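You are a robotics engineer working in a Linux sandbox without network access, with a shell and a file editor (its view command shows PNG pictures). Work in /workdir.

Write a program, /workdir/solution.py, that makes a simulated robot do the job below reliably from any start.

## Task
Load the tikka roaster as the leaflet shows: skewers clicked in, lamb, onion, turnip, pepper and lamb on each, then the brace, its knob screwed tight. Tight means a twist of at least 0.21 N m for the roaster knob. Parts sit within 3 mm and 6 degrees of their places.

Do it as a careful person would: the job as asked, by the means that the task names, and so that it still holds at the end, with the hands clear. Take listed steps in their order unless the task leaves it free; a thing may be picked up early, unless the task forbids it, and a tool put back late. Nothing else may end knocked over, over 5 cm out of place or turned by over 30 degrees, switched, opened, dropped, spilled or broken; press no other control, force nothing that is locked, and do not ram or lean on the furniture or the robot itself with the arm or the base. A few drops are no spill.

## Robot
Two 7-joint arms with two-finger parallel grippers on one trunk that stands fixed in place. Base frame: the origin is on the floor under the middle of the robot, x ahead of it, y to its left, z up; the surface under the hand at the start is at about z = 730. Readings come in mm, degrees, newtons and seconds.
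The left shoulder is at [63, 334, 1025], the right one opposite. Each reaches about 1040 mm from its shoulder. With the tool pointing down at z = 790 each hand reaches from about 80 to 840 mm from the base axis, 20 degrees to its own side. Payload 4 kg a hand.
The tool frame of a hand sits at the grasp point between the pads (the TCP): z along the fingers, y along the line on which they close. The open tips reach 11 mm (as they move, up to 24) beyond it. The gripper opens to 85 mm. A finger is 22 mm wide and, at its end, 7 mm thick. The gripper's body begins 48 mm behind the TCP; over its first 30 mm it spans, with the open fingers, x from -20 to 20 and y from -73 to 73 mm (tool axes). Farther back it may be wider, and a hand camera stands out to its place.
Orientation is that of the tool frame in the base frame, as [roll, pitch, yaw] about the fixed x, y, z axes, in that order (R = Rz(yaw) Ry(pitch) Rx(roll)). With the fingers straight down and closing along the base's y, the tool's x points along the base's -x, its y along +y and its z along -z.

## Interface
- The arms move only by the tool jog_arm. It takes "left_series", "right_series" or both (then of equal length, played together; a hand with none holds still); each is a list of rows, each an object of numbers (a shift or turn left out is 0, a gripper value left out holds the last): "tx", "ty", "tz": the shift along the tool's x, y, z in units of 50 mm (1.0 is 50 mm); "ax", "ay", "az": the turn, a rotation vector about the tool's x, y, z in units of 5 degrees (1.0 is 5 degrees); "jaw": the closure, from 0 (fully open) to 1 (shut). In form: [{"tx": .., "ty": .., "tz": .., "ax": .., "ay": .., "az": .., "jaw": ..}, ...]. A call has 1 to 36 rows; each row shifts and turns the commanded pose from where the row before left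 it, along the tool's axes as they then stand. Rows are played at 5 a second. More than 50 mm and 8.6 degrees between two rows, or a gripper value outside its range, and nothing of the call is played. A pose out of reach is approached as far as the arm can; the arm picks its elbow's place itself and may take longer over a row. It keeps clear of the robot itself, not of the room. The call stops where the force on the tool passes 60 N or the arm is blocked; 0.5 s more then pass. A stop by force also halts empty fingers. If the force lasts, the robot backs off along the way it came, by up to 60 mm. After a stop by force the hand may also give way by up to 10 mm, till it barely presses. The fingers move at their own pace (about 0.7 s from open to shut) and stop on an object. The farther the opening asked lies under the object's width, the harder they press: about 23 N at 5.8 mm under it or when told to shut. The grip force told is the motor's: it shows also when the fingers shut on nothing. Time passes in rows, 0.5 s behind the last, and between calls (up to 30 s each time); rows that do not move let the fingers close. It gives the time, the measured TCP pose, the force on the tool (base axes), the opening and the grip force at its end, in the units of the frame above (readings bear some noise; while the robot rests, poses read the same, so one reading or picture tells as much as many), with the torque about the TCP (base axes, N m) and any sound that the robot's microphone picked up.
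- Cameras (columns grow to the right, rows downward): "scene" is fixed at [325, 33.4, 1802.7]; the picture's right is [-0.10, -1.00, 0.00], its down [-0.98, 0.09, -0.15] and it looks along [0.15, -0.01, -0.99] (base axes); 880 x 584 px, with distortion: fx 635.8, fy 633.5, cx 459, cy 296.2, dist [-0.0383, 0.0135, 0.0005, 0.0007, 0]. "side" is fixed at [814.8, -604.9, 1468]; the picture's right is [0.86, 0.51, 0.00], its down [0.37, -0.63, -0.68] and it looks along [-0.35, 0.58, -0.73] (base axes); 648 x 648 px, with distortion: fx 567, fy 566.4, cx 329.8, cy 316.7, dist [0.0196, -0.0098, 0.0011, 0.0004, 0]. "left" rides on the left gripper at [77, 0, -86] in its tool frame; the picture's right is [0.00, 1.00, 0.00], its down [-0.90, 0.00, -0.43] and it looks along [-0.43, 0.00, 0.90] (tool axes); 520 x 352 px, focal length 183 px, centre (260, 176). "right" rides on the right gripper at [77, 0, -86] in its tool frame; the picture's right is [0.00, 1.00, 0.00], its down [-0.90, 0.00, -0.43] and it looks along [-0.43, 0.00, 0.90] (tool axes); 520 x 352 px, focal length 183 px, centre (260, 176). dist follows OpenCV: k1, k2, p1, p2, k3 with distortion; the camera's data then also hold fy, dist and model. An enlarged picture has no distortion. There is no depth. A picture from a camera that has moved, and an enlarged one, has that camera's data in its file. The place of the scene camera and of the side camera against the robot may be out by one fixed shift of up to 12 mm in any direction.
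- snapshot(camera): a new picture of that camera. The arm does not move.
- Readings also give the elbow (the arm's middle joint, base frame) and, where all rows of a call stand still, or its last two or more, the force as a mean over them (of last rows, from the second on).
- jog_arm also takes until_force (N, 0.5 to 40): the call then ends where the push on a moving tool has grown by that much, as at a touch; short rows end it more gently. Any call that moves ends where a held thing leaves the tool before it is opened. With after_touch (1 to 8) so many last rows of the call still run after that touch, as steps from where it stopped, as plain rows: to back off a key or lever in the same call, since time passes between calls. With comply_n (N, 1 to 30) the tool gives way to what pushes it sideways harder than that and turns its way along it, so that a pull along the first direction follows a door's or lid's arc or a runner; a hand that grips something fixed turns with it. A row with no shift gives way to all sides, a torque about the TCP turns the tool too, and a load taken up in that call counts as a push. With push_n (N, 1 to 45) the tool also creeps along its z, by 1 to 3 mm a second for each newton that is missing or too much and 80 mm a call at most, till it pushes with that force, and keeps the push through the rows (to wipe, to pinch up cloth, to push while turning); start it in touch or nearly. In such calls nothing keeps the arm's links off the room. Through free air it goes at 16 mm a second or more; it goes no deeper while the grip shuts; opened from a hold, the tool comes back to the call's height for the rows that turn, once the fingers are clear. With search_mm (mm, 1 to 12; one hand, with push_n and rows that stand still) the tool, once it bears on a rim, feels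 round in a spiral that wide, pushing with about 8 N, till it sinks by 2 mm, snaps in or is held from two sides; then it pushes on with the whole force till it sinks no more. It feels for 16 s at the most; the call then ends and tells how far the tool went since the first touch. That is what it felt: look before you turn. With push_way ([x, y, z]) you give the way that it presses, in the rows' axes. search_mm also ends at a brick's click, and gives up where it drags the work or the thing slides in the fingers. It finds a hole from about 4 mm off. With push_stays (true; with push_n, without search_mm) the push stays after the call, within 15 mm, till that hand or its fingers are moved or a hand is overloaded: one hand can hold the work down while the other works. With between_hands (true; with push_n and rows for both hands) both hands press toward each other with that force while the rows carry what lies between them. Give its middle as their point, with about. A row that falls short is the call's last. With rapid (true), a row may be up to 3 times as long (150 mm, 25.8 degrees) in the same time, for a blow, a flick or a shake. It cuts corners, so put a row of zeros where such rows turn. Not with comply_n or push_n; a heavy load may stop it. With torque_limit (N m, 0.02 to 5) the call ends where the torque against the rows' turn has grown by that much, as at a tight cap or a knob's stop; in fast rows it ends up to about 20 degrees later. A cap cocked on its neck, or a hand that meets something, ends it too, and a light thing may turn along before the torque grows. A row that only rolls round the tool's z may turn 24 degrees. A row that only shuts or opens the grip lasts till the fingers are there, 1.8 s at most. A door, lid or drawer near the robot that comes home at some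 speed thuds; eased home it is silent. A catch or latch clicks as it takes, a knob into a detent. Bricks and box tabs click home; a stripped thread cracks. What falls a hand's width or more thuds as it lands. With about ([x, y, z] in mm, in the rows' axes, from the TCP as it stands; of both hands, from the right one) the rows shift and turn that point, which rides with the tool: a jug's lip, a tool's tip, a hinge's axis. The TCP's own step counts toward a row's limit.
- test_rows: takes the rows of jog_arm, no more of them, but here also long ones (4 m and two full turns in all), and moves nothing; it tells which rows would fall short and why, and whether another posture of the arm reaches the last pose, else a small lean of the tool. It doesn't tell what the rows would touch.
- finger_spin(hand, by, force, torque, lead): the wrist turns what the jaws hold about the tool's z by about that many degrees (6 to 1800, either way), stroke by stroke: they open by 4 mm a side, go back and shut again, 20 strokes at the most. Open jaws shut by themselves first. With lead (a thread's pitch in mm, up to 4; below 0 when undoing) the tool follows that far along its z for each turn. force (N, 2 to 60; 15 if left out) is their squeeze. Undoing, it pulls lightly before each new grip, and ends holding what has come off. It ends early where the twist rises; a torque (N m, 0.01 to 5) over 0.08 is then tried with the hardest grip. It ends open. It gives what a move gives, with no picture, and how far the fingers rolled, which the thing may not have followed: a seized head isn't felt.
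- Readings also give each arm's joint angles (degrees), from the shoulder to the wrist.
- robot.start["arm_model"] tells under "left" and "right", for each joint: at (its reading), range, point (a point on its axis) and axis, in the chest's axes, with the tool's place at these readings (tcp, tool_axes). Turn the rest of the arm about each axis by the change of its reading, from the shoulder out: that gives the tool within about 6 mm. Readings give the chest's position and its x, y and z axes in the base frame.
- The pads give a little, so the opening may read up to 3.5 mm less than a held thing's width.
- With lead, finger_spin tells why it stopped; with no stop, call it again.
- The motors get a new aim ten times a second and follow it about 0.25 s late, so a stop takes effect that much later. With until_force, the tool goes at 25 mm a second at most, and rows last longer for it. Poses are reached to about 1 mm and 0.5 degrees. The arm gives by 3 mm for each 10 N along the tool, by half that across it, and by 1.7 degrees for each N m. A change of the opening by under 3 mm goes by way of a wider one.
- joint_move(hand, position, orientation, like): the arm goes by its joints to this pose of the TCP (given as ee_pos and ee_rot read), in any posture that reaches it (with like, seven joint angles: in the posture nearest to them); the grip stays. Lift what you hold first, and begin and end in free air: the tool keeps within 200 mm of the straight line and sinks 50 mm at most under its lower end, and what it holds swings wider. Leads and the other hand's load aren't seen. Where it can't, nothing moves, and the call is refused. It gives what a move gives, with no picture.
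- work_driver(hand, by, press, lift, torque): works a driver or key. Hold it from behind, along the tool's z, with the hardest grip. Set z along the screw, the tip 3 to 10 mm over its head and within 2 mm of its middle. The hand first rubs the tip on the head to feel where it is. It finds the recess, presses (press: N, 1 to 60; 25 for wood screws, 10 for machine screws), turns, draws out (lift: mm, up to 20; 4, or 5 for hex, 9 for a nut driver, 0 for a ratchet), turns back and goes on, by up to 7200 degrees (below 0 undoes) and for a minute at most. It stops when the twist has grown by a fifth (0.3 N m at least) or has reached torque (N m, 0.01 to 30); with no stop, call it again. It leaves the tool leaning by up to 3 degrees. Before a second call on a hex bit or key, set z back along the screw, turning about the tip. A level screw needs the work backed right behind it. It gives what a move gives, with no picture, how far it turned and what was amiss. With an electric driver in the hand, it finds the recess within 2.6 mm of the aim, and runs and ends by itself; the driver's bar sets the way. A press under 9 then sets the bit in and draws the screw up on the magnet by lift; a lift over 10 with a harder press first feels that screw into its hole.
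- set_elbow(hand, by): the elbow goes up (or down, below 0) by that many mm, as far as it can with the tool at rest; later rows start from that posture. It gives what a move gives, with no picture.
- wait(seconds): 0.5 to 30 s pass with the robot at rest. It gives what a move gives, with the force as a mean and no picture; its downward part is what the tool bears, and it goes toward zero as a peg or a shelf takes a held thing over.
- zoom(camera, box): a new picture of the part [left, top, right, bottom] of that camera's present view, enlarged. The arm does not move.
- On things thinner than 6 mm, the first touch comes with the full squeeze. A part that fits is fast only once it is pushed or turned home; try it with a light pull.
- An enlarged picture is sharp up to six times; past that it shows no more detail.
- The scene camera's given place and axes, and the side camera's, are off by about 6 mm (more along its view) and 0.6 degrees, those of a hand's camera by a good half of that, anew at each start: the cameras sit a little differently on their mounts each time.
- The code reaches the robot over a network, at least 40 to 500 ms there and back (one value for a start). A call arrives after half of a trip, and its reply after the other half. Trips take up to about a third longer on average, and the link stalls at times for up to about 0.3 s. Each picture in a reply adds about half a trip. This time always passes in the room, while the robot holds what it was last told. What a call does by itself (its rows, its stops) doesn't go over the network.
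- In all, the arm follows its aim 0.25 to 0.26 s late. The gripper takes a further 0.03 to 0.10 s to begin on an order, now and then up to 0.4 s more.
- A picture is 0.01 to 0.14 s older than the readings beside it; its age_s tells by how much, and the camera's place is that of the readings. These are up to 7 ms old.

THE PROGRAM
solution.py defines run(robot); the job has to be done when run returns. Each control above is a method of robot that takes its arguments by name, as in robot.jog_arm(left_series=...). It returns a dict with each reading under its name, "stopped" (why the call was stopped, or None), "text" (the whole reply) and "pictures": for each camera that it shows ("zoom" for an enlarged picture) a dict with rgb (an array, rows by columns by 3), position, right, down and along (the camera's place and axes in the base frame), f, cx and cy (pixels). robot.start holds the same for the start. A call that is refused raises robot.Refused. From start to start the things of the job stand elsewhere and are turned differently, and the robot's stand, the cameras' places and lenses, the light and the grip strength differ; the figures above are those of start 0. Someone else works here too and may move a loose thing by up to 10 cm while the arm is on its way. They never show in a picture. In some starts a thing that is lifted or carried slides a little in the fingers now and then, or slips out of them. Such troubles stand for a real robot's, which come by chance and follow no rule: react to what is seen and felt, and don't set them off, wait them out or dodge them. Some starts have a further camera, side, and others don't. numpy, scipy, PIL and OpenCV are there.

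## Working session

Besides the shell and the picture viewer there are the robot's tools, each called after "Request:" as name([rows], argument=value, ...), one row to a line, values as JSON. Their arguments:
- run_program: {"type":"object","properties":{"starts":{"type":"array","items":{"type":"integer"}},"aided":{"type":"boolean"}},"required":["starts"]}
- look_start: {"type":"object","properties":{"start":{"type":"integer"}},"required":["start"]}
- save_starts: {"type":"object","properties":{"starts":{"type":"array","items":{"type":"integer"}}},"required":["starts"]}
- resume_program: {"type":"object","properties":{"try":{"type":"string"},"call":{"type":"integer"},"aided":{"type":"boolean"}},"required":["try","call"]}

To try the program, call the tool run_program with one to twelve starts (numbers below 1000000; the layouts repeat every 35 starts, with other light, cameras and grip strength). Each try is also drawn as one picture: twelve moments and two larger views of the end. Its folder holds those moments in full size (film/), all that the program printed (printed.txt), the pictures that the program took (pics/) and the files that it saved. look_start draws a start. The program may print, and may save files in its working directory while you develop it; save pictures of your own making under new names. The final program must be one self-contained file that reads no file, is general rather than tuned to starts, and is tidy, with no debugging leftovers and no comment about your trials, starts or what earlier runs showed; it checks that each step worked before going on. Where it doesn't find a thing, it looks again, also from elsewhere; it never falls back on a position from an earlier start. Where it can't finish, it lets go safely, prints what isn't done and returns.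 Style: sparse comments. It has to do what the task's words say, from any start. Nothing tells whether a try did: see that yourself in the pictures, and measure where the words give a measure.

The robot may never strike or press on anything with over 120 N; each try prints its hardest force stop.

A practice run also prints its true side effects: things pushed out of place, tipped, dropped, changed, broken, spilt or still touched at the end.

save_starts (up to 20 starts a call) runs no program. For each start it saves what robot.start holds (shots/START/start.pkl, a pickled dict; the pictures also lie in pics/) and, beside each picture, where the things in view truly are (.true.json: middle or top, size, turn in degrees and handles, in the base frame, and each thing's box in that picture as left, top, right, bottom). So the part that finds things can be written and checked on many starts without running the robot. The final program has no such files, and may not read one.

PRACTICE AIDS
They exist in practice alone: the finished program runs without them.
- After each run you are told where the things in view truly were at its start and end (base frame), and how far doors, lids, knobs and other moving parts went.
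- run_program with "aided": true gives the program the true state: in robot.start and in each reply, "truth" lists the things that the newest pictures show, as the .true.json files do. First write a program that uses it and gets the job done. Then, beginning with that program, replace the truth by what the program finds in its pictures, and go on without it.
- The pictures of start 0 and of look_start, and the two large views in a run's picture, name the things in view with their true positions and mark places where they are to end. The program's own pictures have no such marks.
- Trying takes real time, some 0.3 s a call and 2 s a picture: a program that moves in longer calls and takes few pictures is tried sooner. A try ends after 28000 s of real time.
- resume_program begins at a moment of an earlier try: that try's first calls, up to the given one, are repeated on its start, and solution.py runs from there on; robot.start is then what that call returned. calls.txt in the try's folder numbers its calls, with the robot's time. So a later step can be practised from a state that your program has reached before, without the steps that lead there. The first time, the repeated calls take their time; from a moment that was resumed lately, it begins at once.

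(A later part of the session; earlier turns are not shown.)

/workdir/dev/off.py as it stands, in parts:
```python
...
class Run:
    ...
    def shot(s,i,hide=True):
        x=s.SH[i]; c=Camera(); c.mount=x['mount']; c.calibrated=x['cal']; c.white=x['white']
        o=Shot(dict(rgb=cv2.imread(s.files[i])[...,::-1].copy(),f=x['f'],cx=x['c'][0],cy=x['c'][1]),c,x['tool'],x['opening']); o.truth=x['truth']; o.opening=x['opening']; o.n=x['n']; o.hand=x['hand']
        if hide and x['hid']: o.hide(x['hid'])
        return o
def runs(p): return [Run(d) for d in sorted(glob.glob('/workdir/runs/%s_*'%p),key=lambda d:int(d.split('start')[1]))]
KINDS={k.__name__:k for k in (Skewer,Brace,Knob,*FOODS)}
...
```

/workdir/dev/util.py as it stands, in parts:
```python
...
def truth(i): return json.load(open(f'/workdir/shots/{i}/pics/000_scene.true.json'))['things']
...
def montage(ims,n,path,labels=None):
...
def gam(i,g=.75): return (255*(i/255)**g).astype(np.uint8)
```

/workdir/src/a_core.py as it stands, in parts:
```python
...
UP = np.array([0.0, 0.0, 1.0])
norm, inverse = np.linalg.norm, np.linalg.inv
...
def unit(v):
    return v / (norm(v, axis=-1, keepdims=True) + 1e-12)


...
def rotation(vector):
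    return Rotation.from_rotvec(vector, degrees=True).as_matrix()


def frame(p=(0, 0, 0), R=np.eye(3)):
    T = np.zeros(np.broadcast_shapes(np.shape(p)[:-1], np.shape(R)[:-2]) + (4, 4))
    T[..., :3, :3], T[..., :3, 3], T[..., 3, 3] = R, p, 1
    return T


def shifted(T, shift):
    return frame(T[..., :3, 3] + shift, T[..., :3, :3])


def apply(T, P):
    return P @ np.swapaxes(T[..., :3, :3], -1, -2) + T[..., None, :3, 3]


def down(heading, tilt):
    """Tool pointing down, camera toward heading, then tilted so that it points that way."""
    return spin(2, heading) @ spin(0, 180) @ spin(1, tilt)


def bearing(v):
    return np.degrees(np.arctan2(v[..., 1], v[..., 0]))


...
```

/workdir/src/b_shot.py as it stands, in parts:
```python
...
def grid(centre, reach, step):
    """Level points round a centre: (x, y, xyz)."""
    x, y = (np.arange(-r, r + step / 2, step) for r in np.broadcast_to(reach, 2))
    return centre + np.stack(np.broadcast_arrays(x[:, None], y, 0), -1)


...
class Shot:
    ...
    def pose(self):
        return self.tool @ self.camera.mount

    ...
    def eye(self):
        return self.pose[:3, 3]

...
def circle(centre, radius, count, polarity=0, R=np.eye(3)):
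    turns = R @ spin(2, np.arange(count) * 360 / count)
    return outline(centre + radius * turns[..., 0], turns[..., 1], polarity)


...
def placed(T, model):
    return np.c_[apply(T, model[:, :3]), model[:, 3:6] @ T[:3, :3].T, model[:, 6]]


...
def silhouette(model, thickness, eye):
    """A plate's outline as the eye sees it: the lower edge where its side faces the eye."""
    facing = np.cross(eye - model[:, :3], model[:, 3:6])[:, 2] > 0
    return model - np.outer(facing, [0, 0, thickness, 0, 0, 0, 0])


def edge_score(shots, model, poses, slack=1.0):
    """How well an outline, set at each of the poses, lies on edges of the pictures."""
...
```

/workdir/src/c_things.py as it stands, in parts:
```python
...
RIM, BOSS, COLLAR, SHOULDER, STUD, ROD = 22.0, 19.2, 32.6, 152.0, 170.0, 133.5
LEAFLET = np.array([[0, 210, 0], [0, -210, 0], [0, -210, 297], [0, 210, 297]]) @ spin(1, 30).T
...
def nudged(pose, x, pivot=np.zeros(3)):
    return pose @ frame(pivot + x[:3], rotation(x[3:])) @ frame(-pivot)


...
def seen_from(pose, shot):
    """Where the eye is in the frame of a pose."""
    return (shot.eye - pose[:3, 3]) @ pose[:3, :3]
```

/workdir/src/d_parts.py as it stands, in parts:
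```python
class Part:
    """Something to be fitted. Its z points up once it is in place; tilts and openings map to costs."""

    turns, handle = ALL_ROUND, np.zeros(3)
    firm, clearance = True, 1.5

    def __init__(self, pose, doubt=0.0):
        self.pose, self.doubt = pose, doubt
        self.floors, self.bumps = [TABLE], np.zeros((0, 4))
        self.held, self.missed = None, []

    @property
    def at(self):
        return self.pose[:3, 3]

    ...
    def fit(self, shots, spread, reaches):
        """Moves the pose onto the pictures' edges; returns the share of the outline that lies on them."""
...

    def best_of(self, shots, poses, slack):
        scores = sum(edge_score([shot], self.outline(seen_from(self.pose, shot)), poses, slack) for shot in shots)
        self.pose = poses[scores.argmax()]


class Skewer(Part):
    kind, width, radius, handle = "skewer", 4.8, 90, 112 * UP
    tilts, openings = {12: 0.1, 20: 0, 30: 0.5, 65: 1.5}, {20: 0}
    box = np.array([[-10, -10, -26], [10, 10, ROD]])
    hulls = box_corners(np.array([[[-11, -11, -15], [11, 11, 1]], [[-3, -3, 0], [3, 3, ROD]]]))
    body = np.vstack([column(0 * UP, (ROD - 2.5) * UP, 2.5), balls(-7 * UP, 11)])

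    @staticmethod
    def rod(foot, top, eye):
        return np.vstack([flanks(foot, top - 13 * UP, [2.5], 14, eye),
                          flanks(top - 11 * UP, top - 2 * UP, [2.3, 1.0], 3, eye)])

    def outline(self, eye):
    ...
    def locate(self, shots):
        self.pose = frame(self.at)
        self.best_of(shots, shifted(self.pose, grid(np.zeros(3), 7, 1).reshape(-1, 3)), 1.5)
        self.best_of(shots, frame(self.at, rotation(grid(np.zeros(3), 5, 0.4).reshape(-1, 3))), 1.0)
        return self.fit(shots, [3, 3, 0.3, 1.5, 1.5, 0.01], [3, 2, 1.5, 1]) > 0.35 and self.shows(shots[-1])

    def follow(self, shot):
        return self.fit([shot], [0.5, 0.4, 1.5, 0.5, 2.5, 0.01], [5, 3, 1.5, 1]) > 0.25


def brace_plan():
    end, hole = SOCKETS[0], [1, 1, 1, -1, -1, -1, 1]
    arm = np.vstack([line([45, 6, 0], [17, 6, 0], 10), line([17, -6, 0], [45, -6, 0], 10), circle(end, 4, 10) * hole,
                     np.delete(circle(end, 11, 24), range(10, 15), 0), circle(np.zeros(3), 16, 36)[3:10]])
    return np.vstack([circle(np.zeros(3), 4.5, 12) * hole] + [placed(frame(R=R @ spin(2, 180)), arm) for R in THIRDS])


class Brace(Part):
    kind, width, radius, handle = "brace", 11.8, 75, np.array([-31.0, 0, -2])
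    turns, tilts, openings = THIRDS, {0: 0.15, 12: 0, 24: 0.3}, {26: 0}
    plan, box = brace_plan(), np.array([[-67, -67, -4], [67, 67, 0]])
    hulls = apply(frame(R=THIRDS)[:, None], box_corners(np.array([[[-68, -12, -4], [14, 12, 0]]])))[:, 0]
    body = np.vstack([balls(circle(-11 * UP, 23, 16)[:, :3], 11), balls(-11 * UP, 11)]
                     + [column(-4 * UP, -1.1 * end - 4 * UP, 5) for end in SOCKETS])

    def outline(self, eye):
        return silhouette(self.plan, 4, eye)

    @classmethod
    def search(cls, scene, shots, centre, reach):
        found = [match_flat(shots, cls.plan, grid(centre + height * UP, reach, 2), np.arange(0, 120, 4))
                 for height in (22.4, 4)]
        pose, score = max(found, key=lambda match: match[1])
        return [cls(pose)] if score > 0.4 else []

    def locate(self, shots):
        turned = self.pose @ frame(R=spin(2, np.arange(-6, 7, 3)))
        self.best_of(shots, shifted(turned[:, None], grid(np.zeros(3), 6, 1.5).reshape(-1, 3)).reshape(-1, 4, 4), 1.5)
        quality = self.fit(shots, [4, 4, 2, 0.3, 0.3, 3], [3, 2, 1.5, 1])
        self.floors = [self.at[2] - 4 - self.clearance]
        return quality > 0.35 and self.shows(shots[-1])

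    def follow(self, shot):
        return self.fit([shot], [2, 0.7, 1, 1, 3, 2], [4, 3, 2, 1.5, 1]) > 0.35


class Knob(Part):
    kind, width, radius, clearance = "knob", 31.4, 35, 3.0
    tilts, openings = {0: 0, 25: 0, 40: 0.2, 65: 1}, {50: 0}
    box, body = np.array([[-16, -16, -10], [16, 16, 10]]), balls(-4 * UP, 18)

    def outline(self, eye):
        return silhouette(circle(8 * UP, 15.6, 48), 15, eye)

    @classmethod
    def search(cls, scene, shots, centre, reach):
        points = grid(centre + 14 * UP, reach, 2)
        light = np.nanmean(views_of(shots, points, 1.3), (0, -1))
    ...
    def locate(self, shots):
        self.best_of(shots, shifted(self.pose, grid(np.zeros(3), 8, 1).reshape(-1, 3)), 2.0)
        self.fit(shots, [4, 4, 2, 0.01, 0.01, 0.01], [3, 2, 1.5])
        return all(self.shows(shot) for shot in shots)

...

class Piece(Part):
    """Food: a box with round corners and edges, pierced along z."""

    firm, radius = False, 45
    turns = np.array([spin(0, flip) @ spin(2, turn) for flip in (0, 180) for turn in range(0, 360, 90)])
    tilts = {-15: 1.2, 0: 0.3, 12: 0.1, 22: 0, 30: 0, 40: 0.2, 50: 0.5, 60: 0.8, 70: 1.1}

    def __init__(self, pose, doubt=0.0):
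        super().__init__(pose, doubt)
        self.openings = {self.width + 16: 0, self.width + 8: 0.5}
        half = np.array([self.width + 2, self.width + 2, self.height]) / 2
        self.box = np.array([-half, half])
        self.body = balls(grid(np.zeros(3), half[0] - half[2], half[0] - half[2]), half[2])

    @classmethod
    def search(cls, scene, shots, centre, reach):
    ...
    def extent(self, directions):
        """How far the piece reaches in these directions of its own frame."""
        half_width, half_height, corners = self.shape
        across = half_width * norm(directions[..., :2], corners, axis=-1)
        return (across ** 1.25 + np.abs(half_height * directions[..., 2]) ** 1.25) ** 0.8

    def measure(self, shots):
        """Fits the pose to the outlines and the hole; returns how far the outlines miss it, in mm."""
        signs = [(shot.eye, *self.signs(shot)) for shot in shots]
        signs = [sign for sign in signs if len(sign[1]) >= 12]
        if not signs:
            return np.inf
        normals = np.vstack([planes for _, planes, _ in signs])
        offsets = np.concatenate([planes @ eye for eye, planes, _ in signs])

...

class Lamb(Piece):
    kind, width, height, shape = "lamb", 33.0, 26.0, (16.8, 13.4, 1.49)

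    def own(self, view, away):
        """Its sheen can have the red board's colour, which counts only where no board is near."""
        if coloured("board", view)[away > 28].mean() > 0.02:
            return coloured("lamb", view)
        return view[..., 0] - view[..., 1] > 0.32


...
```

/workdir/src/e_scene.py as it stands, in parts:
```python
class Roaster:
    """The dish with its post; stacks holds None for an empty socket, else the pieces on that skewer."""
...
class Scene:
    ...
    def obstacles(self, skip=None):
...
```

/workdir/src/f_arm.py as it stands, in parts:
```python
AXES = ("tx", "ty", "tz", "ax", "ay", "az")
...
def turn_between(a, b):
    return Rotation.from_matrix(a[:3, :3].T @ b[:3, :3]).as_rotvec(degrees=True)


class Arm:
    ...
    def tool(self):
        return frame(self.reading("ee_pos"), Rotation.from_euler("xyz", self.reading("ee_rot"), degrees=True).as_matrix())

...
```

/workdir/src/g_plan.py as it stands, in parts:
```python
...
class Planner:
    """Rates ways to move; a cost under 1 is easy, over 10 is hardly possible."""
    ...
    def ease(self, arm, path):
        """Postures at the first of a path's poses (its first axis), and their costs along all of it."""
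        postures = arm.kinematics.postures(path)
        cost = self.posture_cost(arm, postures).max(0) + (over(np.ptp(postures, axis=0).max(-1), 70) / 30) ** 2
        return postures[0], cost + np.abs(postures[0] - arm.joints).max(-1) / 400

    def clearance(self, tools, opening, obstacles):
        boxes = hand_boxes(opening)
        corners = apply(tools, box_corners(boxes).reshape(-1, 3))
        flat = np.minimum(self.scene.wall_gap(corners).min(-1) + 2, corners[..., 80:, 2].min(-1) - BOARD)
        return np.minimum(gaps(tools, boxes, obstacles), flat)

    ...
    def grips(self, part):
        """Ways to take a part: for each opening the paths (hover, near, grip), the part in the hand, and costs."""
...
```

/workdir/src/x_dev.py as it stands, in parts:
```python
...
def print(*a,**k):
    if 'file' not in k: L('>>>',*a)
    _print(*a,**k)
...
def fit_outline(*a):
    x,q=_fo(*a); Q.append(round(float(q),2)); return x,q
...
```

```bash
cd /workdir/dev; cat >> off.py <<'E'
def rebuild(e):
    d=e['scene']; sc=Scene(); sc.__dict__.update(d); r=Roaster(); r.__dict__.update(d['roaster'])
    r.stacks=[None if x is None else [globals()[k.capitalize()](np.eye(4)) for k in x] for x in r.stacks]; sc.roaster=r; sc.parts=[]
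    for k,v in d['parts']:
        p=KINDS[k](v['pose']); p.__dict__.update({a:b for a,b in v.items() if a in('doubt','floors','bumps','missed')}); sc.parts.append(p)
    rd=dict(e['readings']); arms=[Arm(None,rd,n) for n in('right','left')]
    return sc,arms,Planner(sc,arms),sc.parts[e['part']]
def ptxt(T): return '%s h%.0f t%.0f'%(T[:3,3].round(),bearing(T[:3,0]),np.degrees(np.arctan2(T[2,0],-T[2,2])))
E
cat > s5.py <<'E'
from off import *
np.set_printoptions(precision=1)
for nm in ('017_8','017_26','017_25'):
    R=Run(nm); e=[e for e in R.EV if e['name']=='hard'][-1]; sc,arms,P,part=rebuild(e)
    print(nm,part.kind,part.at,'leaflet',apply(sc.leaflet,LEAFLET).round()[[0,1,2]].tolist())
    rows=[]
    for opening,paths,held,cost in P.grips(part):
        arm=arms[0 if part.at[1]<0 else 1]; ez=P.ease(arm,paths)[1].min(-1)
        rows+=[(cost[i]+ez[i],cost[i],ez[i],opening,ptxt(paths[2,i]),paths[0,i,:3,3].round()) for i in range(len(cost))]
    for r in sorted(rows,key=lambda r:r[0])[:2]+sorted(rows,key=lambda r:r[2])[:2]: print('  %.1f grip %.1f ease %.1f'%r[:3],*r[3:])
E
python s5.py; cat > s6.py <<'E'
from off import *
for R in runs('017')[:11:2]:
    out=[];cur=[]
    for n,h,c,k,r in R.CALLS:
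        rows=k.get(h+'_series')
        if rows and len(rows)==1 and 'jaw' in rows[0] and 25<(1-rows[0]['jaw'])*85.2<38.5: cur.append('%.1f>%.1f/%.0f'%((1-rows[0]['jaw'])*85.2,r[h+'_grip_width'],r[h+'_finger_force']))
        elif cur: out.append(h[0]+' '+' '.join(cur)); cur=[]
    print(R.name,*out[:1],*out[3:4],*out[6:7],*out[9:10],*out[12:13],sep='\n   ')
E
python s6.py
```

```text
017_8 onion [ 840. -266.  738.] leaflet [[780.0, 215.0, 736.0], [780.0, -205.0, 736.0], [928.0, -205.0, 993.0]]
  28.6 grip 0.1 ease 28.5 50.0 [ 839. -270.  757.] h73 t30 [ 839. -270.  977.]
  28.6 grip 0.2 ease 28.4 50.0 [ 838. -273.  756.] h73 t40 [ 838. -273.  976.]
  29.4 grip 1.1 ease 28.4 42.0 [ 837. -276.  755.] h73 t50 [ 837. -276.  975.]
  29.0 grip 0.6 ease 28.4 50.0 [ 837. -276.  755.] h73 t50 [ 837. -276.  975.]
017_26 turnip [ 876.  -254.   740.5] leaflet [[778.0, 214.0, 736.0], [778.0, -206.0, 736.0], [926.0, -206.0, 993.0]]
  28.7 grip 0.3 ease 28.4 46.3 [ 874. -259.  756.] h72 t40 [ 874. -259.  976.]
  28.9 grip 0.3 ease 28.6 46.3 [ 874. -259.  756.] h72 t40 [ 830. -396.  976.]
  28.7 grip 0.3 ease 28.4 46.3 [ 874. -259.  756.] h72 t40 [ 874. -259.  976.]
  29.2 grip 0.8 ease 28.4 38.3 [ 874. -259.  756.] h72 t40 [ 874. -259.  976.]
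017_25 lamb [880. 290. 743.] leaflet [[776.0, 216.0, 736.0], [776.0, -204.0, 736.0], [924.0, -204.0, 993.0]]
  29.8 grip 0.5 ease 29.3 49.0 [880. 290. 755.] h92 t0 [880. 290. 975.]
  29.8 grip 0.5 ease 29.3 49.0 [880. 290. 755.] h92 t0 [880. 290. 975.]
  30.9 grip 1.7 ease 29.2 41.0 [880. 290. 757.] h92 t-15 [880. 290. 977.]
  30.4 grip 1.2 ease 29.2 49.0 [880. 290. 757.] h92 t-15 [880. 290. 977.]
3
   l 35.5>35.2/0 31.7>32.4/3 30.2>32.3/6 29.1>31.9/10 28.5>31.9/13
   r 36.5>36.3/0 32.7>34.0/5 31.5>34.0/13
   r 32.8>33.0/1 29.0>30.6/5 27.8>30.6/12
   l 37.5>38.1/0 33.7>35.2/5 32.4>34.5/10 31.9>34.5/12
   l 35.5>35.7/0 31.7>31.8/8 30.9>30.9/33 33.3>32.9/0 31.4>32.5/3
8
   r 35.5>35.6/0 31.7>33.1/3 30.3>33.0/7 29.3>32.6/10 28.7>32.6/10
13
   r 35.5>35.9/0 31.7>33.4/4 30.4>32.4/9 29.7>32.4/10 29.1>32.2/13
   l 36.5>36.6/0 32.7>34.2/10 32.1>34.2/7 31.2>34.2/14
   l 32.8>32.9/0 29.0>30.8/5 27.8>30.8/10 27.2>30.8/15
   r 37.5>37.3/0 33.7>34.1/0 31.9>33.3/10 31.3>33.3/10 30.7>33.3/13
   l 35.5>35.6/0 31.7>32.3/3 30.2>31.7/8 29.4>31.8/10 28.8>31.8/11
18
   l 35.5>35.3/0 31.7>32.5/3 30.3>32.0/6 29.1>31.6/10 28.6>31.0/12
   l 35.5>35.9/0 31.7>30.7/32 33.9>34.1/0 32.0>32.3/1 30.3>31.5/7
   l 36.5>36.4/0 32.7>34.6/5 31.5>34.6/12
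   r 32.8>32.4/0 29.0>30.5/5 27.8>30.5/11
   r 32.8>32.9/1 29.0>30.4/4 27.7>30.4/11
24
   l 35.5>35.2/0 31.7>32.6/3 30.2>32.0/7 29.3>31.3/10 28.7>31.3/11
   l 36.5>36.9/0 32.7>34.6/9 31.9>34.6/8 31.1>34.6/14
   r 32.8>32.5/0 29.0>30.3/4 27.6>30.3/11
   r 32.8>32.8/0 29.0>30.6/4 27.6>30.6/11
   r 32.8>33.0/0 29.0>30.4/3 27.6>30.4/11
26
   l 35.5>35.2/0 31.7>33.3/5 30.4>32.8/7 29.5>32.8/7 28.6>32.6/11
   l 36.5>36.8/0 32.7>33.9/3 31.3>33.9/8 30.5>33.9/9 29.8>33.9/12
```

```bash
cd /workdir/dev; cat > s7.py <<'E'
from off import *
np.set_printoptions(precision=1)
R=Run('017_3')
for n,h,c,k,r in R.CALLS:
    if 515<=n<=540 and c in('jog_arm','joint_move'):
        rows=k.get(h+'_series',[]); print(n,c[:3],len(rows),'uf'*('until_force' in k),k['tool'][:3,3],(k['tool']-k['cmd'])[:3,3],turn_between(k['cmd'],k['tool']),r['stopped'] or '')
E=[];prev={}
for R in runs('017'):
    ok={}
    for n,h,c,k,r in R.CALLS:
        if c=='joint_move': ok[h]=True
        if r.get('stopped') or c=='finger_spin': ok[h]=False
        if c in('jog_arm','joint_move') and ok.get(h):
            rows=k.get(h+'_series',[]); mv=sum(norm([x.get(a,0) for a in AXES[:3]]) for x in rows)*50
            e=(k['tool']-k['cmd'])[:3,3]; E.append((0 if c=='joint_move' else 1 if mv<.1 else 2 if 'until_force' in k else 3 if mv<15 else 4,norm(e),norm(turn_between(k['cmd'],k['tool'])),norm(e-prev.get(h,0)))); prev[h]=e
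E=np.array(E)
for i,nm in enumerate(['joint','still','uf','short','long']): print(nm,(E[:,0]==i).sum(),*[np.percentile(E[E[:,0]==i,j],[50,90,99]) for j in (1,2,3)])
E
python s7.py
```

```text
515 jog 2  [500.4  79.2 934.5] [0.9 0.4 1. ] [ 0.1 -0.1 -0.1] 
516 jog 13 uf [499.9  78.4 906.9] [ 0.9 -0.2  1.3] [ 0.1  0.  -0.2] 
517 jog 8 uf [500.3  80.  876.2] [1.3 0.8 0.7] [0.  0.1 0.1] 
518 jog 1  [500.3  80.  876.3] [1.3 0.8 0.8] [0.  0.1 0.1] 
519 jog 7  [500.5  78.6 973.4] [2.  0.2 0.5] [ 0.  -0.2 -0. ] 
520 jog 4  [513.7 157.4 973.2] [ 1.3 -0.5  0.2] [-0.  -0.1  0.1] 
522 joi 0  [633.8 388.7 976.3] [ 0. -0. -0.] [ 0.1 -0.1  0.2] 
523 jog 1  [633.8 388.7 976.3] [ 0. -0. -0.] [ 0.  -0.1  0.3] 
525 jog 3  [648.1 312.9 975.9] [-0.   2.8 -0.6] [ 0.  -0.1 -0. ] 
528 jog 2  [644.6 309.3 977.3] [-0.4  2.7  0.3] [-0.2 -0.1 -0.1] 
529 jog 6  [646.5 310.5 803.6] [ 1.   3.2 -0.4] [-0.1  0.2 -0.1] 
531 jog 2  [644.4 308.9 803.8] [ 0.6  2.7 -0.9] [-0.1  0.  -0.1] 
532 jog 13 uf [643.3 305.9 757.6] [-0.8 -0.8  0.3] [-0.2 -0.2 -0. ] 
533 jog 1  [643.3 305.8 757.7] [-0.8 -0.9  0.4] [-0.2 -0.2 -0. ] 
534 jog 1  [643.3 306.  757.8] [-0.8 -0.7  0.5] [-0.1 -0.2 -0. ] 
535 jog 1  [643.2 306.  757.9] [-0.9 -0.7  0.6] [-0.1 -0.2 -0. ] 
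536 jog 1  [643.2 305.9 757.9] [-0.9 -0.8  0.6] [-0.1 -0.2 -0. ] 
537 jog 1  [643.2 305.9 758. ] [-0.9 -0.8  0.7] [-0.1 -0.2 -0. ] 
538 jog 10  [642.  309.2 975.9] [-3.2 -0.5  0.3] [0.1 0.  0. ] 
539 jog 8  [512.4 102.3 975.1] [-0.5 -2.7 -3. ] [ 0.1 -0.1 -0.1] 
540 jog 1  [512.7 102.4 975.2] [-0.2 -2.6 -2.9] [ 0.1 -0.1 -0.2] 
joint 679 [0.5 0.8 1. ] [0.2 0.4 0.4] [ 0.9  2.9 51. ]
still 1143 [0.5 1.2 4.1] [0.2 0.3 0.4] [0.2 0.6 1.4]
uf 274 [1.  3.  4.9] [0.2 0.4 0.5] [1.3 4.1 4.6]
short 706 [1.2 2.1 3.4] [0.3 0.4 0.5] [0.9 1.6 2.4]
long 925 [ 1.7  3.4 50.7] [0.2 0.3 0.5] [ 1.8  4.  50.4]
```

```bash
cd /workdir/dev; cat fake.py | head -60; python - <<'E'
from util import *
t=truth(5); print(t[0]); print([x for x in t if x['tilt']>10][:2])
for i in range(35):
    far=[(x['name'].split()[1][:2],*[int(v) for v in x['centre'][:2]],x['tilt']) for x in truth(i) if 'piece' in x['name'] and (x['centre'][0]>800 or x['centre'][0]<300 or x['centre'][1]>455 or x['centre'][1]<-310 or x['tilt']>4)]
    print(i,len(truth(i)),' '.join('%s(%d,%d)%s'%(*f[:3],'/%d'%f[3] if f[3]>4 else '') for f in far))
E
```

```text
# kinematics-only smoke test of the planner
from off import *
from util import load
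st=load(3); job=Job(type('R',(),dict(start=st))())
d='../runs/014_start36'; S,cams,tr=shots(d); W=[s for s in S if s.tag=='survey']; T=[s for s in S if s.tag=='tile']
sc=job.scene; sc.wall=find_wall(W[:2])[0]; sc.leaflet=find_leaflet(W)[0]; sc.roaster.find(W); job.take_stock(W,T)
for p in sc.parts:
    if not isinstance(p,Skewer): sc.roaster.stacks=[[],[],[]]
    t=time.time(); g=sc.roaster.goal(p); pl=job.planner.picking(p,g); t1=time.time(); q=job.planner.placing(pl.arm,p,pl.held,g); r=job.planner.route(pl.arm,pl.path)
    print(p.kind,p.at.round(),'%.2f'%pl.cost,pl.arm.name,pl.relay,pl.path[2,:3,3].round(),'tilt %.0f'%(180-lean(pl.path[2])),'place %.2f h %.0f'%(q.cost,q.height),len(r),'%.1f %.1f'%(t1-t,time.time()-t1))
print(sc.free_spot(None).at)
{'name': 'roaster base', 'centre': [570.0, 80.0, 815.0], 'size': [192.0, 192.0, 170.0], 'yaw': -90.0, 'tilt': 0, 'foot_top_z': [730.0, 900.0], 'box': [342, 257, 467, 380]}
[{'name': 'pierced lamb piece', 'centre': [458.0, 420.0, 747.0], 'size': [34.0, 33.0, 26.0], 'yaw': -24.0, 'tilt': 24, 'foot_top_z': [727.0, 768.0], 'box': [205, 468, 231, 495]}, {'name': 'pierced turnip piece', 'centre': [691.0, -143.0, 745.0], 'size': [30.0, 31.0, 21.0], 'yaw': -81.0, 'tilt': 90, 'foot_top_z': [730.0, 760.0], 'box': [492, 185, 512, 206]}]
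0 16 la(551,186)/90 la(898,296)
1 16 la(658,430)/88 on(852,-256)
2 16 la(709,482) tu(675,-116)/30
3 16 on(536,-267)/28
4 16 la(851,302) on(815,-291) tu(486,-307)/23
5 16 la(458,420)/24 tu(691,-143)/90
6 16 on(807,-265) tu(639,269)/90
7 16 
8 16 on(845,-267)
9 16 on(867,-275) tu(687,-270)/90 la(474,205)/92
10 16 la(895,315) on(859,-217) la(677,485)
11 16 la(478,456)
12 16 la(438,250)/92
13 16 la(817,340)
14 16 la(608,425)/21 tu(636,-271)/27
15 16 tu(437,-79)/90 pe(278,-31)
16 16 pe(297,-70)
17 16 la(512,460) tu(826,-294)
18 16 
19 16 tu(613,-269)/27 tu(848,-264)
20 16 on(830,-254) on(449,-123)/36
21 16 la(814,359)
22 16 la(812,249) on(463,-46)/28 tu(276,-200) la(621,196)/59 la(645,325)/88
23 16 la(872,295) pe(284,-178) la(640,383)/24
24 16 
25 16 tu(494,-308)/180 pe(297,-88) la(881,290)
26 16 tu(880,-254)
27 16 tu(862,-241) la(644,225)/92
28 16 on(406,-253)/25
29 16 la(848,331) tu(412,-74)/180
30 16 la(551,457) tu(679,-56)/26 pe(292,-93) la(286,235)
31 16 la(799,482) la(664,522)
32 16 
33 16 la(519,459) pe(846,-254)
34 16 la(557,501) la(657,258)/88 tu(818,-220) la(655,504)
```

```bash
cd /workdir/dev; cat > s5.py <<'E'
from off import *
np.set_printoptions(precision=0)
for nm in ('017_8','017_26','017_25'):
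    R=Run(nm); e=[e for e in R.EV if e['name']=='hard'][-1]; sc,arms,P,part=rebuild(e); arm=arms[0 if part.at[1]<0 else 1]
    print(nm,part.kind,part.at,'yaw',bearing(part.pose[:3,0]).round()); ob=sc.obstacles(part)
    for h in (-40,-20,0,20,40,60):
        h*=-arm.side; out=[]
        for t in (15,30,45,60,70):
            Rr=down(h,t); g=frame(part.at-16*Rr[:,2],Rr); n=shifted(g,48*UP); b=shifted(g,-120*Rr[:,2]+48*UP)
            out.append('%4.0f%4.0f%4.0f e%4.1f'%(P.clearance(g,45,ob),P.clearance(n,45,ob),P.clearance(b,45,ob),min(99,P.ease(arm,np.array([g,n]))[1].min())))
        print('  h%4d'%h,' |'.join(out))
E
python s5.py; python - <<'E'
from off import *
R=Run('017_8'); R2=Run('017_25')
a=cv2.imread(R.files[-1])[...,::-1]; b=cv2.imread('/workdir/shots/0/pics/000_side.png')[...,::-1]; c=cv2.imread('/workdir/shots/22/pics/000_scene.png')[...,::-1]
montage([gam(a),gam(b[100:452,128:648]),gam(cv2.resize(c[0:264,150:540],(520,352))),gam(cv2.imread(R2.files[-1])[...,::-1])],2,'../v/a.jpg')
E
```

```text
017_8 onion [ 840. -266.  738.] yaw 73.0
  h -40  -11 -18  25 e 3.5 | -24 -14  25 e 0.4 | -21 -13  25 e 0.3 | -22 -13  25 e 0.4 | -24 -14  25 e 0.4
  h -20  -22 -12  25 e 1.0 | -18  -7  25 e 0.3 | -14  -5  25 e 0.3 | -11  -7  25 e 0.3 | -25  -7  25 e 0.4
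  h   0  -14  -4  25 e 0.7 |  -4   3  25 e 0.2 |  -4   5  25 e 0.4 |  -4   8  25 e 0.3 | -21   6  25 e 0.4
  h  20   -1   7  25 e 0.7 |   2  14  25 e 0.2 |  10  21  25 e 0.2 |  -2  23  25 e 0.3 | -21  17  25 e 0.4
  h  40    5  -2  25 e 1.1 |  18  25  25 e 0.1 |  16  25  25 e 0.2 |  -2  25  25 e 0.2 | -21  25  25 e 0.2
  h  60   -8  -1  25 e28.4 |  18  25  25 e 0.6 |  10  25  25 e 0.2 |  -2  25  25 e 0.2 | -21  25  25 e 0.2
017_26 turnip [ 876. -254.  740.] yaw 72.0
  h -40  -26 -13   1 e28.7 | -27 -24   9 e 1.2 | -20 -23  16 e 0.5 | -19 -21  17 e 0.4 | -25 -23  12 e 0.4
  h -20  -15 -22  10 e28.6 | -15 -22  22 e 0.4 | -23 -20  25 e 0.3 | -25 -15  25 e 0.3 | -22 -16  25 e 0.4
  h   0  -14 -22  21 e28.6 | -22 -11  25 e 0.2 | -22 -11  25 e 0.4 | -19 -13  25 e 0.3 | -21 -12  25 e 0.4
  h  20  -19  -9  25 e28.5 | -15  -8  25 e 0.2 |  -8  -3  25 e 0.2 |  -2   3  25 e 0.3 | -19   4  25 e 0.4
  h  40  -11  -4  25 e28.4 |  -0   5  25 e 0.4 |  12  12  25 e 0.1 |   0  17  25 e 0.2 | -19  20  25 e 0.2
  h  60    4 -12  25 e28.4 |  10   3  25 e28.4 |  25  25  25 e 0.9 |   0  25  25 e 0.6 | -19  25  25 e 0.8
017_25 lamb [880. 290. 743.] yaw 2.0
  h  40   -9  -4   6 e28.6 | -20 -10  12 e 0.9 | -22 -19  13 e 0.3 | -22 -24  13 e 0.3 | -25 -20 -11 e 0.3
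  h  20    5 -13  22 e28.6 |  -6 -17  25 e 0.2 | -12 -21  25 e 0.3 | -15 -19  25 e 0.3 | -16 -21   7 e 0.3
  h   0   -4  -4  25 e28.6 |  -4  -4  25 e 0.2 |  -4  -4  25 e 0.4 | -10   0  25 e 0.3 | -25  -4  25 e 0.3
  h -20    4   0  25 e28.6 |   9   9  25 e 0.2 |  12  19  21 e 0.3 |  -9  23  -6 e 0.3 | -20  18 -17 e 0.3
  h -40    8  17  25 e28.6 |  13  13 -26 e 0.6 | -39 -39 -93 e 6.6 | -76 -76-143 e22.8 | -92 -92-165 e33.7
  h -60   17   6  25 e28.6 | -29 -29 -81 e34.0 | -99 -99-172 e37.6 |-149-149-239 e82.8 |-170-170-268 e99.0
```

View /workdir/v/a.jpg

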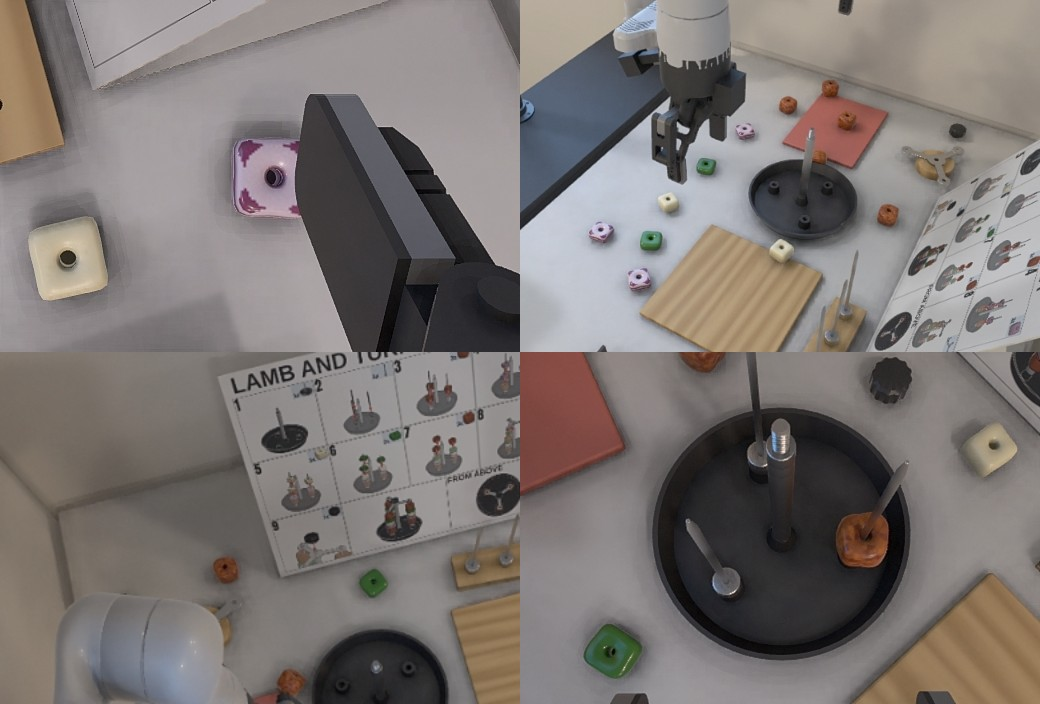

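```bash
cd /workdir; cat > dev/ed.py <<'E'
def sub(f,a,b):
    f='/workdir/src/'+[x for x in __import__('os').listdir('/workdir/src') if x.startswith(f+'_')][0]
    s=open(f).read(); assert s.count(a)==1,(f,s.count(a),a); open(f,'w').write(s.replace(a,b))
def cut(f,a,b,new):
    """replace from the start of a up to (not including) b"""
    f='/workdir/src/'+[x for x in __import__('os').listdir('/workdir/src') if x.startswith(f+'_')][0]
    s=open(f).read(); assert s.count(a)==1,(f,s.count(a),a); i=s.index(a); j=len(s) if b is None else s.index(b,i+1); open(f,'w').write(s[:i]+new+s[j:])
E
cd dev; cat > s8.py <<'E'
from off import *
# knob geometry from hover, near and in-hand views (in-hand pose by kinematics)
data_=[]
for nm in ('017_13',):
    R=Run(nm); last=None
    for e in R.EV:
        if e['kind']=='Knob' and e['name']=='locate' and e['res']: last=e; first=True
        if e['kind']=='Knob' and e['name']=='follow' and first:
            first=False; data_.append(([R.shot(i) for i in last['shots']],last['after'],R.shot(e['shots'][0]),e['before']))
for S,P,s,H in data_:
    def model(x,shot):
        pose=shifted(H if shot is s else P,[x[0],x[1],0]); pose=shifted(pose,[0,0,740-P[2,3]])
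        return placed(pose,silhouette(circle(x[2]*UP,x[4],48),x[2]-x[3],seen_from(pose,shot)))
    x,q=fit_outline(S+[s],model,[0,0,11,-3,15.4],[2,2,5,5,1],[3,2,1.5,1]); print(P[:3,3],x,q)
E
python s8.py
```

```text
[323.97 101.01 739.81] [ 0.36  0.03  9.28 -2.03 15.23] 0.6012269938650306
[394.88 -21.21 740.13] [ 0.34  0.06  9.56 -2.07 15.23] 0.6445783132530121
[394.5  -19.75 740.53] [ 0.49  0.02 10.35 -1.62 15.24] 0.68125
[394.74 -16.19 740.26] [-0.44 -0.13  8.91  0.55 14.89] 0.48823529411764705
```

```bash
cd /workdir/dev; python - <<'E'
from ed import *
sub('d','''    firm, clearance = True, 1.5
''','''    firm, clearance = True, 1.5
    slides, pivots, play = [0], [0], 1.5
''')
sub('d','''    def best_of(self, shots, poses, slack):
        scores = sum(edge_score([shot], self.outline(seen_from(self.pose, shot)), poses, slack) for shot in shots)
        self.pose = poses[scores.argmax()]
''','''    def best_of(self, shots, poses, slack):
        poses = poses.reshape(-1, 4, 4)
        scores = sum(edge_score([shot], self.outline(seen_from(self.pose, shot)), poses, slack) for shot in shots)
        self.pose = poses[scores.argmax()]

    def span(self, held):
        """The width between the fingers."""
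        return self.width

    def follow(self, shot):
        """Moves a held part's pose only if the picture clearly shows that it has slid by more than its play."""
        before, closing = self.pose, shot.tool[:3, 1] @ self.pose[:3, :3]
        pivoted = before @ frame(self.handle, rotation(np.outer(self.pivots, closing))) @ frame(-self.handle)
        self.best_of([shot], pivoted[:, None] @ frame(np.outer(self.slides, np.cross(closing, UP))), 0.6)
        if self.fit([shot], self.looseness, [2, 1.5, 1.2]) < 0.6 or norm((self.pose - before)[:3, 3]) < self.play:
            self.pose = before
''')
cut('d','''    def follow(self, shot):
        return self.fit([shot], [0.5''','\ndef brace_plan','')
sub('d','''    box = np.array([[-10, -10, -26], [10, 10, ROD]])
''','''    pivots, play, looseness = np.arange(-6, 6, 0.25), 2.0, [0.5, 0.3, 1.5, 0.3, 1, 0.01]
    box = np.array([[-10, -10, -26], [10, 10, ROD]])
''')
cut('d','''    def follow(self, shot):
        return self.fit([shot], [2, 0.7, 1, 1, 3''','\nclass Knob','')
sub('d','''    plan, box = brace_plan()''','''    slides, pivots, play, looseness = np.arange(-7, 8), np.arange(-16, 17, 2), 0.3, [2, 0.7, 1, 1, 3, 2]
    plan, box = brace_plan()''')
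cut('d','''    def follow(self, shot):
        return self.fit([shot], [2, 0.7, 1, 0.1''','\nclass Piece','')
sub('d','''    box, body = np.array([[-16, -16, -10]''','''    slides, looseness = np.arange(-7, 7, 0.5), [2, 0.5, 2, 0.1, 1, 0.01]
    box, body = np.array([[-16, -16, -10]''')
sub('d',"silhouette(circle(8 * UP, 15.6, 48), 15, eye)","silhouette(circle(10 * UP, 15.2, 48), 12, eye)")
cut('d','''    def follow(self, shot):
        normals, _''','\nclass Lamb','')
sub('d','''60: 0.8, 70: 1.1}
''','''60: 0.8, 70: 1.1}
    slides, looseness = np.arange(-9, 9, 0.5), [1, 1, 0.5, 2, 2, 3]
''')
sub('d','''    def measure(self, shots):''','''    def span(self, held):
        return self.width + 2 * (self.extent(held[..., 1, :3]) - self.shape[0])

    def outline(self, eye):
        toward = unit(eye)
        around = rotation(np.outer(np.linspace(0, 360, 49), toward)) @ unit(np.cross(toward, [0.3, 1, 0]))
        normals = unit(around + np.outer(self.extent(around), toward) / norm(eye))[:, None]
        rim = (self.extent(normals + 0.02 * np.eye(3)) - self.extent(normals - 0.02 * np.eye(3))) / 0.04
        length = np.r_[0, np.cumsum(norm(np.cross(np.diff(rim, axis=0), toward), axis=1))]
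        rim = np.transpose([np.interp(np.linspace(0, length[-1], 49), length, values) for values in rim.T])
        edge = outline((rim[1:] + rim[:-1]) / 2, unit(np.diff(rim, axis=0)))
        return np.vstack([edge, circle((self.height / 2 - 2.5) * UP, 3.6, 12)])

    def measure(self, shots):''')
sub('d',"self.best_of(shots, shifted(self.pose, grid(np.zeros(3), 7, 1).reshape(-1, 3)), 1.5)","self.best_of(shots, shifted(self.pose, grid(np.zeros(3), 7, 1)), 1.5)")
sub('d',"self.best_of(shots, shifted(turned[:, None], grid(np.zeros(3), 6, 1.5).reshape(-1, 3)).reshape(-1, 4, 4), 1.5)","self.best_of(shots, shifted(turned[:, None, None], grid(np.zeros(3), 6, 1.5)), 1.5)")
sub('d',"grid(np.zeros(3), 8, 1).reshape(-1, 3)), 2.0)","grid(np.zeros(3), 8, 1)), 2.0)")
E
cat > s9.py <<'E'
from off import *
import off
np.set_printoptions(precision=1)
Q=[];_f=off.fit_outline
def fo(*a):
    x,q=_f(*a); Q.append(q); return x,q
off.fit_outline=fo
res={};bad=[]
for R in runs(sys.argv[1]):
    first=None;cnt={}
    for e in R.EV:
        if e['name']=='locate': first=None
        if e['name']=='follow':
            x=R.SH[e['shots'][0]]; T=x['tool']
            if first is None: first=inverse(T)@e['before']; k=0
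            k+=1; cnt[e['kind']]=cnt.get(e['kind'],0)+(k==1)
            if k>2 or cnt[e['kind']]>6: continue
            s=R.shot(e['shots'][0]); K=KINDS[e['kind']]; P=T@first
            for d in (0,4,-4):
                p=K(nudged(P,np.array([0,0,0,0,d/2,0.]),K.handle) if K is Skewer else nudged(P,np.array([d,0,0,0,0,0.]))); p0=p.pose; p.follow(s)
                err=(p.at-P[:3,3])@P[:3,:3]; res.setdefault((e['kind'],k,d!=0),[]).append((norm(err[:2]),p.pose is not p0,Q[-1],err[0],err[2]))
for k,v in sorted(res.items()):
    v=np.array(v); m=v[:,1]>0
    print(k,len(v),'moved',m.sum(),'q',np.percentile(v[:,2],[5,25,50]).round(2).tolist(),'err if moved',np.percentile(v[m,0],[50,90,100]) if m.any() else '','bias',v[m,3:].mean(0))
E
python s9.py 017
```

```text
('Brace', 1, False) 1 moved 1 q [0.8, 0.8, 0.8] err if moved [0.1 0.1 0.1] bias [-0.  -0.7]
('Brace', 1, True) 2 moved 2 q [0.79, 0.8, 0.8] err if moved [0.1 0.1 0.1] bias [-0.  -0.7]
('Brace', 2, False) 1 moved 1 q [0.79, 0.79, 0.79] err if moved [0.1 0.1 0.1] bias [-0.1 -0.6]
('Brace', 2, True) 2 moved 2 q [0.79, 0.79, 0.79] err if moved [0.1 0.1 0.1] bias [-0.1 -0.6]
('Knob', 1, False) 4 moved 1 q [0.95, 0.98, 1.0] err if moved [2. 2. 2.] bias [-2.  0.]
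('Knob', 1, True) 8 moved 8 q [0.94, 0.98, 1.0] err if moved [0.4 1.9 2. ] bias [-0.2  0. ]
('Knob', 2, False) 4 moved 1 q [0.89, 0.93, 0.98] err if moved [2. 2. 2.] bias [-2.   0.1]
('Knob', 2, True) 8 moved 8 q [0.76, 0.9, 1.0] err if moved [0.4 2.1 2.1] bias [-0.2 -0.1]
('Lamb', 1, False) 32 moved 0 q [0.65, 0.71, 0.78] err if moved  bias [nan nan]
('Lamb', 1, True) 64 moved 62 q [0.64, 0.71, 0.8] err if moved [0.5 1.  1.5] bias [-0. -0.]
('Lamb', 2, False) 32 moved 0 q [0.56, 0.62, 0.76] err if moved  bias [nan nan]
('Lamb', 2, True) 64 moved 56 q [0.55, 0.62, 0.76] err if moved [0.5 0.9 1.4] bias [ 0.1 -0. ]
('Onion', 1, False) 21 moved 0 q [0.48, 0.61, 0.68] err if moved  bias [nan nan]
('Onion', 1, True) 42 moved 31 q [0.48, 0.6, 0.7] err if moved [0.4 0.8 1.2] bias [-0.2 -0. ]
('Onion', 2, False) 21 moved 0 q [0.59, 0.67, 0.69] err if moved  bias [nan nan]
('Onion', 2, True) 42 moved 36 q [0.56, 0.63, 0.7] err if moved [0.4 0.7 0.9] bias [0.2 0. ]
('Pepper', 1, False) 12 moved 0 q [0.71, 0.75, 0.78] err if moved  bias [nan nan]
('Pepper', 1, True) 24 moved 24 q [0.69, 0.75, 0.78] err if moved [0.4 0.7 0.8] bias [ 0.2 -0. ]
('Pepper', 2, False) 12 moved 0 q [0.61, 0.7, 0.75] err if moved  bias [nan nan]
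('Pepper', 2, True) 24 moved 22 q [0.6, 0.72, 0.75] err if moved [0.6 0.7 0.8] bias [ 0.3 -0. ]
('Skewer', 1, False) 33 moved 0 q [0.32, 0.46, 0.58] err if moved  bias [nan nan]
('Skewer', 1, True) 66 moved 32 q [0.34, 0.45, 0.59] err if moved [1.2 1.6 1.8] bias [ 1. -0.]
('Skewer', 2, False) 32 moved 2 q [0.44, 0.54, 0.66] err if moved [4.6 6.8 7.3] bias [4.6 0.2]
('Skewer', 2, True) 64 moved 35 q [0.44, 0.52, 0.67] err if moved [0.7 1.6 7.3] bias [0.7 0.1]
('Turnip', 1, False) 27 moved 0 q [0.59, 0.7, 0.74] err if moved  bias [nan nan]
('Turnip', 1, True) 54 moved 49 q [0.58, 0.67, 0.74] err if moved [0.5 1.  1.2] bias [-0.4 -0. ]
('Turnip', 2, False) 27 moved 0 q [0.48, 0.6, 0.7] err if moved  bias [nan nan]
('Turnip', 2, True) 54 moved 40 q [0.48, 0.59, 0.72] err if moved [0.4 0.8 1.2] bias [-0.3 -0. ]
```

```bash
cd /workdir/dev; python - <<'E'
from ed import *
sub('d',"[2, 1.5, 1.2]) < 0.6 or","[2, 1.5, 1.2]) < 0.42 or")
E
python s9.py 017 | grep ", 1, " | grep -v "Brace\|Knob"
```

```text
('Lamb', 1, False) 32 moved 0 q [0.65, 0.71, 0.78] err if moved  bias [nan nan]
('Lamb', 1, True) 64 moved 64 q [0.64, 0.71, 0.8] err if moved [0.5 1.  1.5] bias [-0. -0.]
('Onion', 1, False) 21 moved 0 q [0.48, 0.61, 0.68] err if moved  bias [nan nan]
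('Onion', 1, True) 42 moved 40 q [0.48, 0.6, 0.7] err if moved [0.4 0.8 1.2] bias [-0.1 -0. ]
('Pepper', 1, False) 12 moved 0 q [0.71, 0.75, 0.78] err if moved  bias [nan nan]
('Pepper', 1, True) 24 moved 24 q [0.69, 0.75, 0.78] err if moved [0.4 0.7 0.8] bias [ 0.2 -0. ]
('Skewer', 1, False) 33 moved 5 q [0.32, 0.46, 0.58] err if moved [4.6 6.1 7.1] bias [4.5 0.1]
('Skewer', 1, True) 66 moved 50 q [0.34, 0.45, 0.59] err if moved [1.2 2.8 7.1] bias [ 1.5 -0. ]
('Turnip', 1, False) 27 moved 0 q [0.59, 0.7, 0.74] err if moved  bias [nan nan]
('Turnip', 1, True) 54 moved 54 q [0.58, 0.67, 0.74] err if moved [0.5 0.9 1.2] bias [-0.3 -0. ]
```

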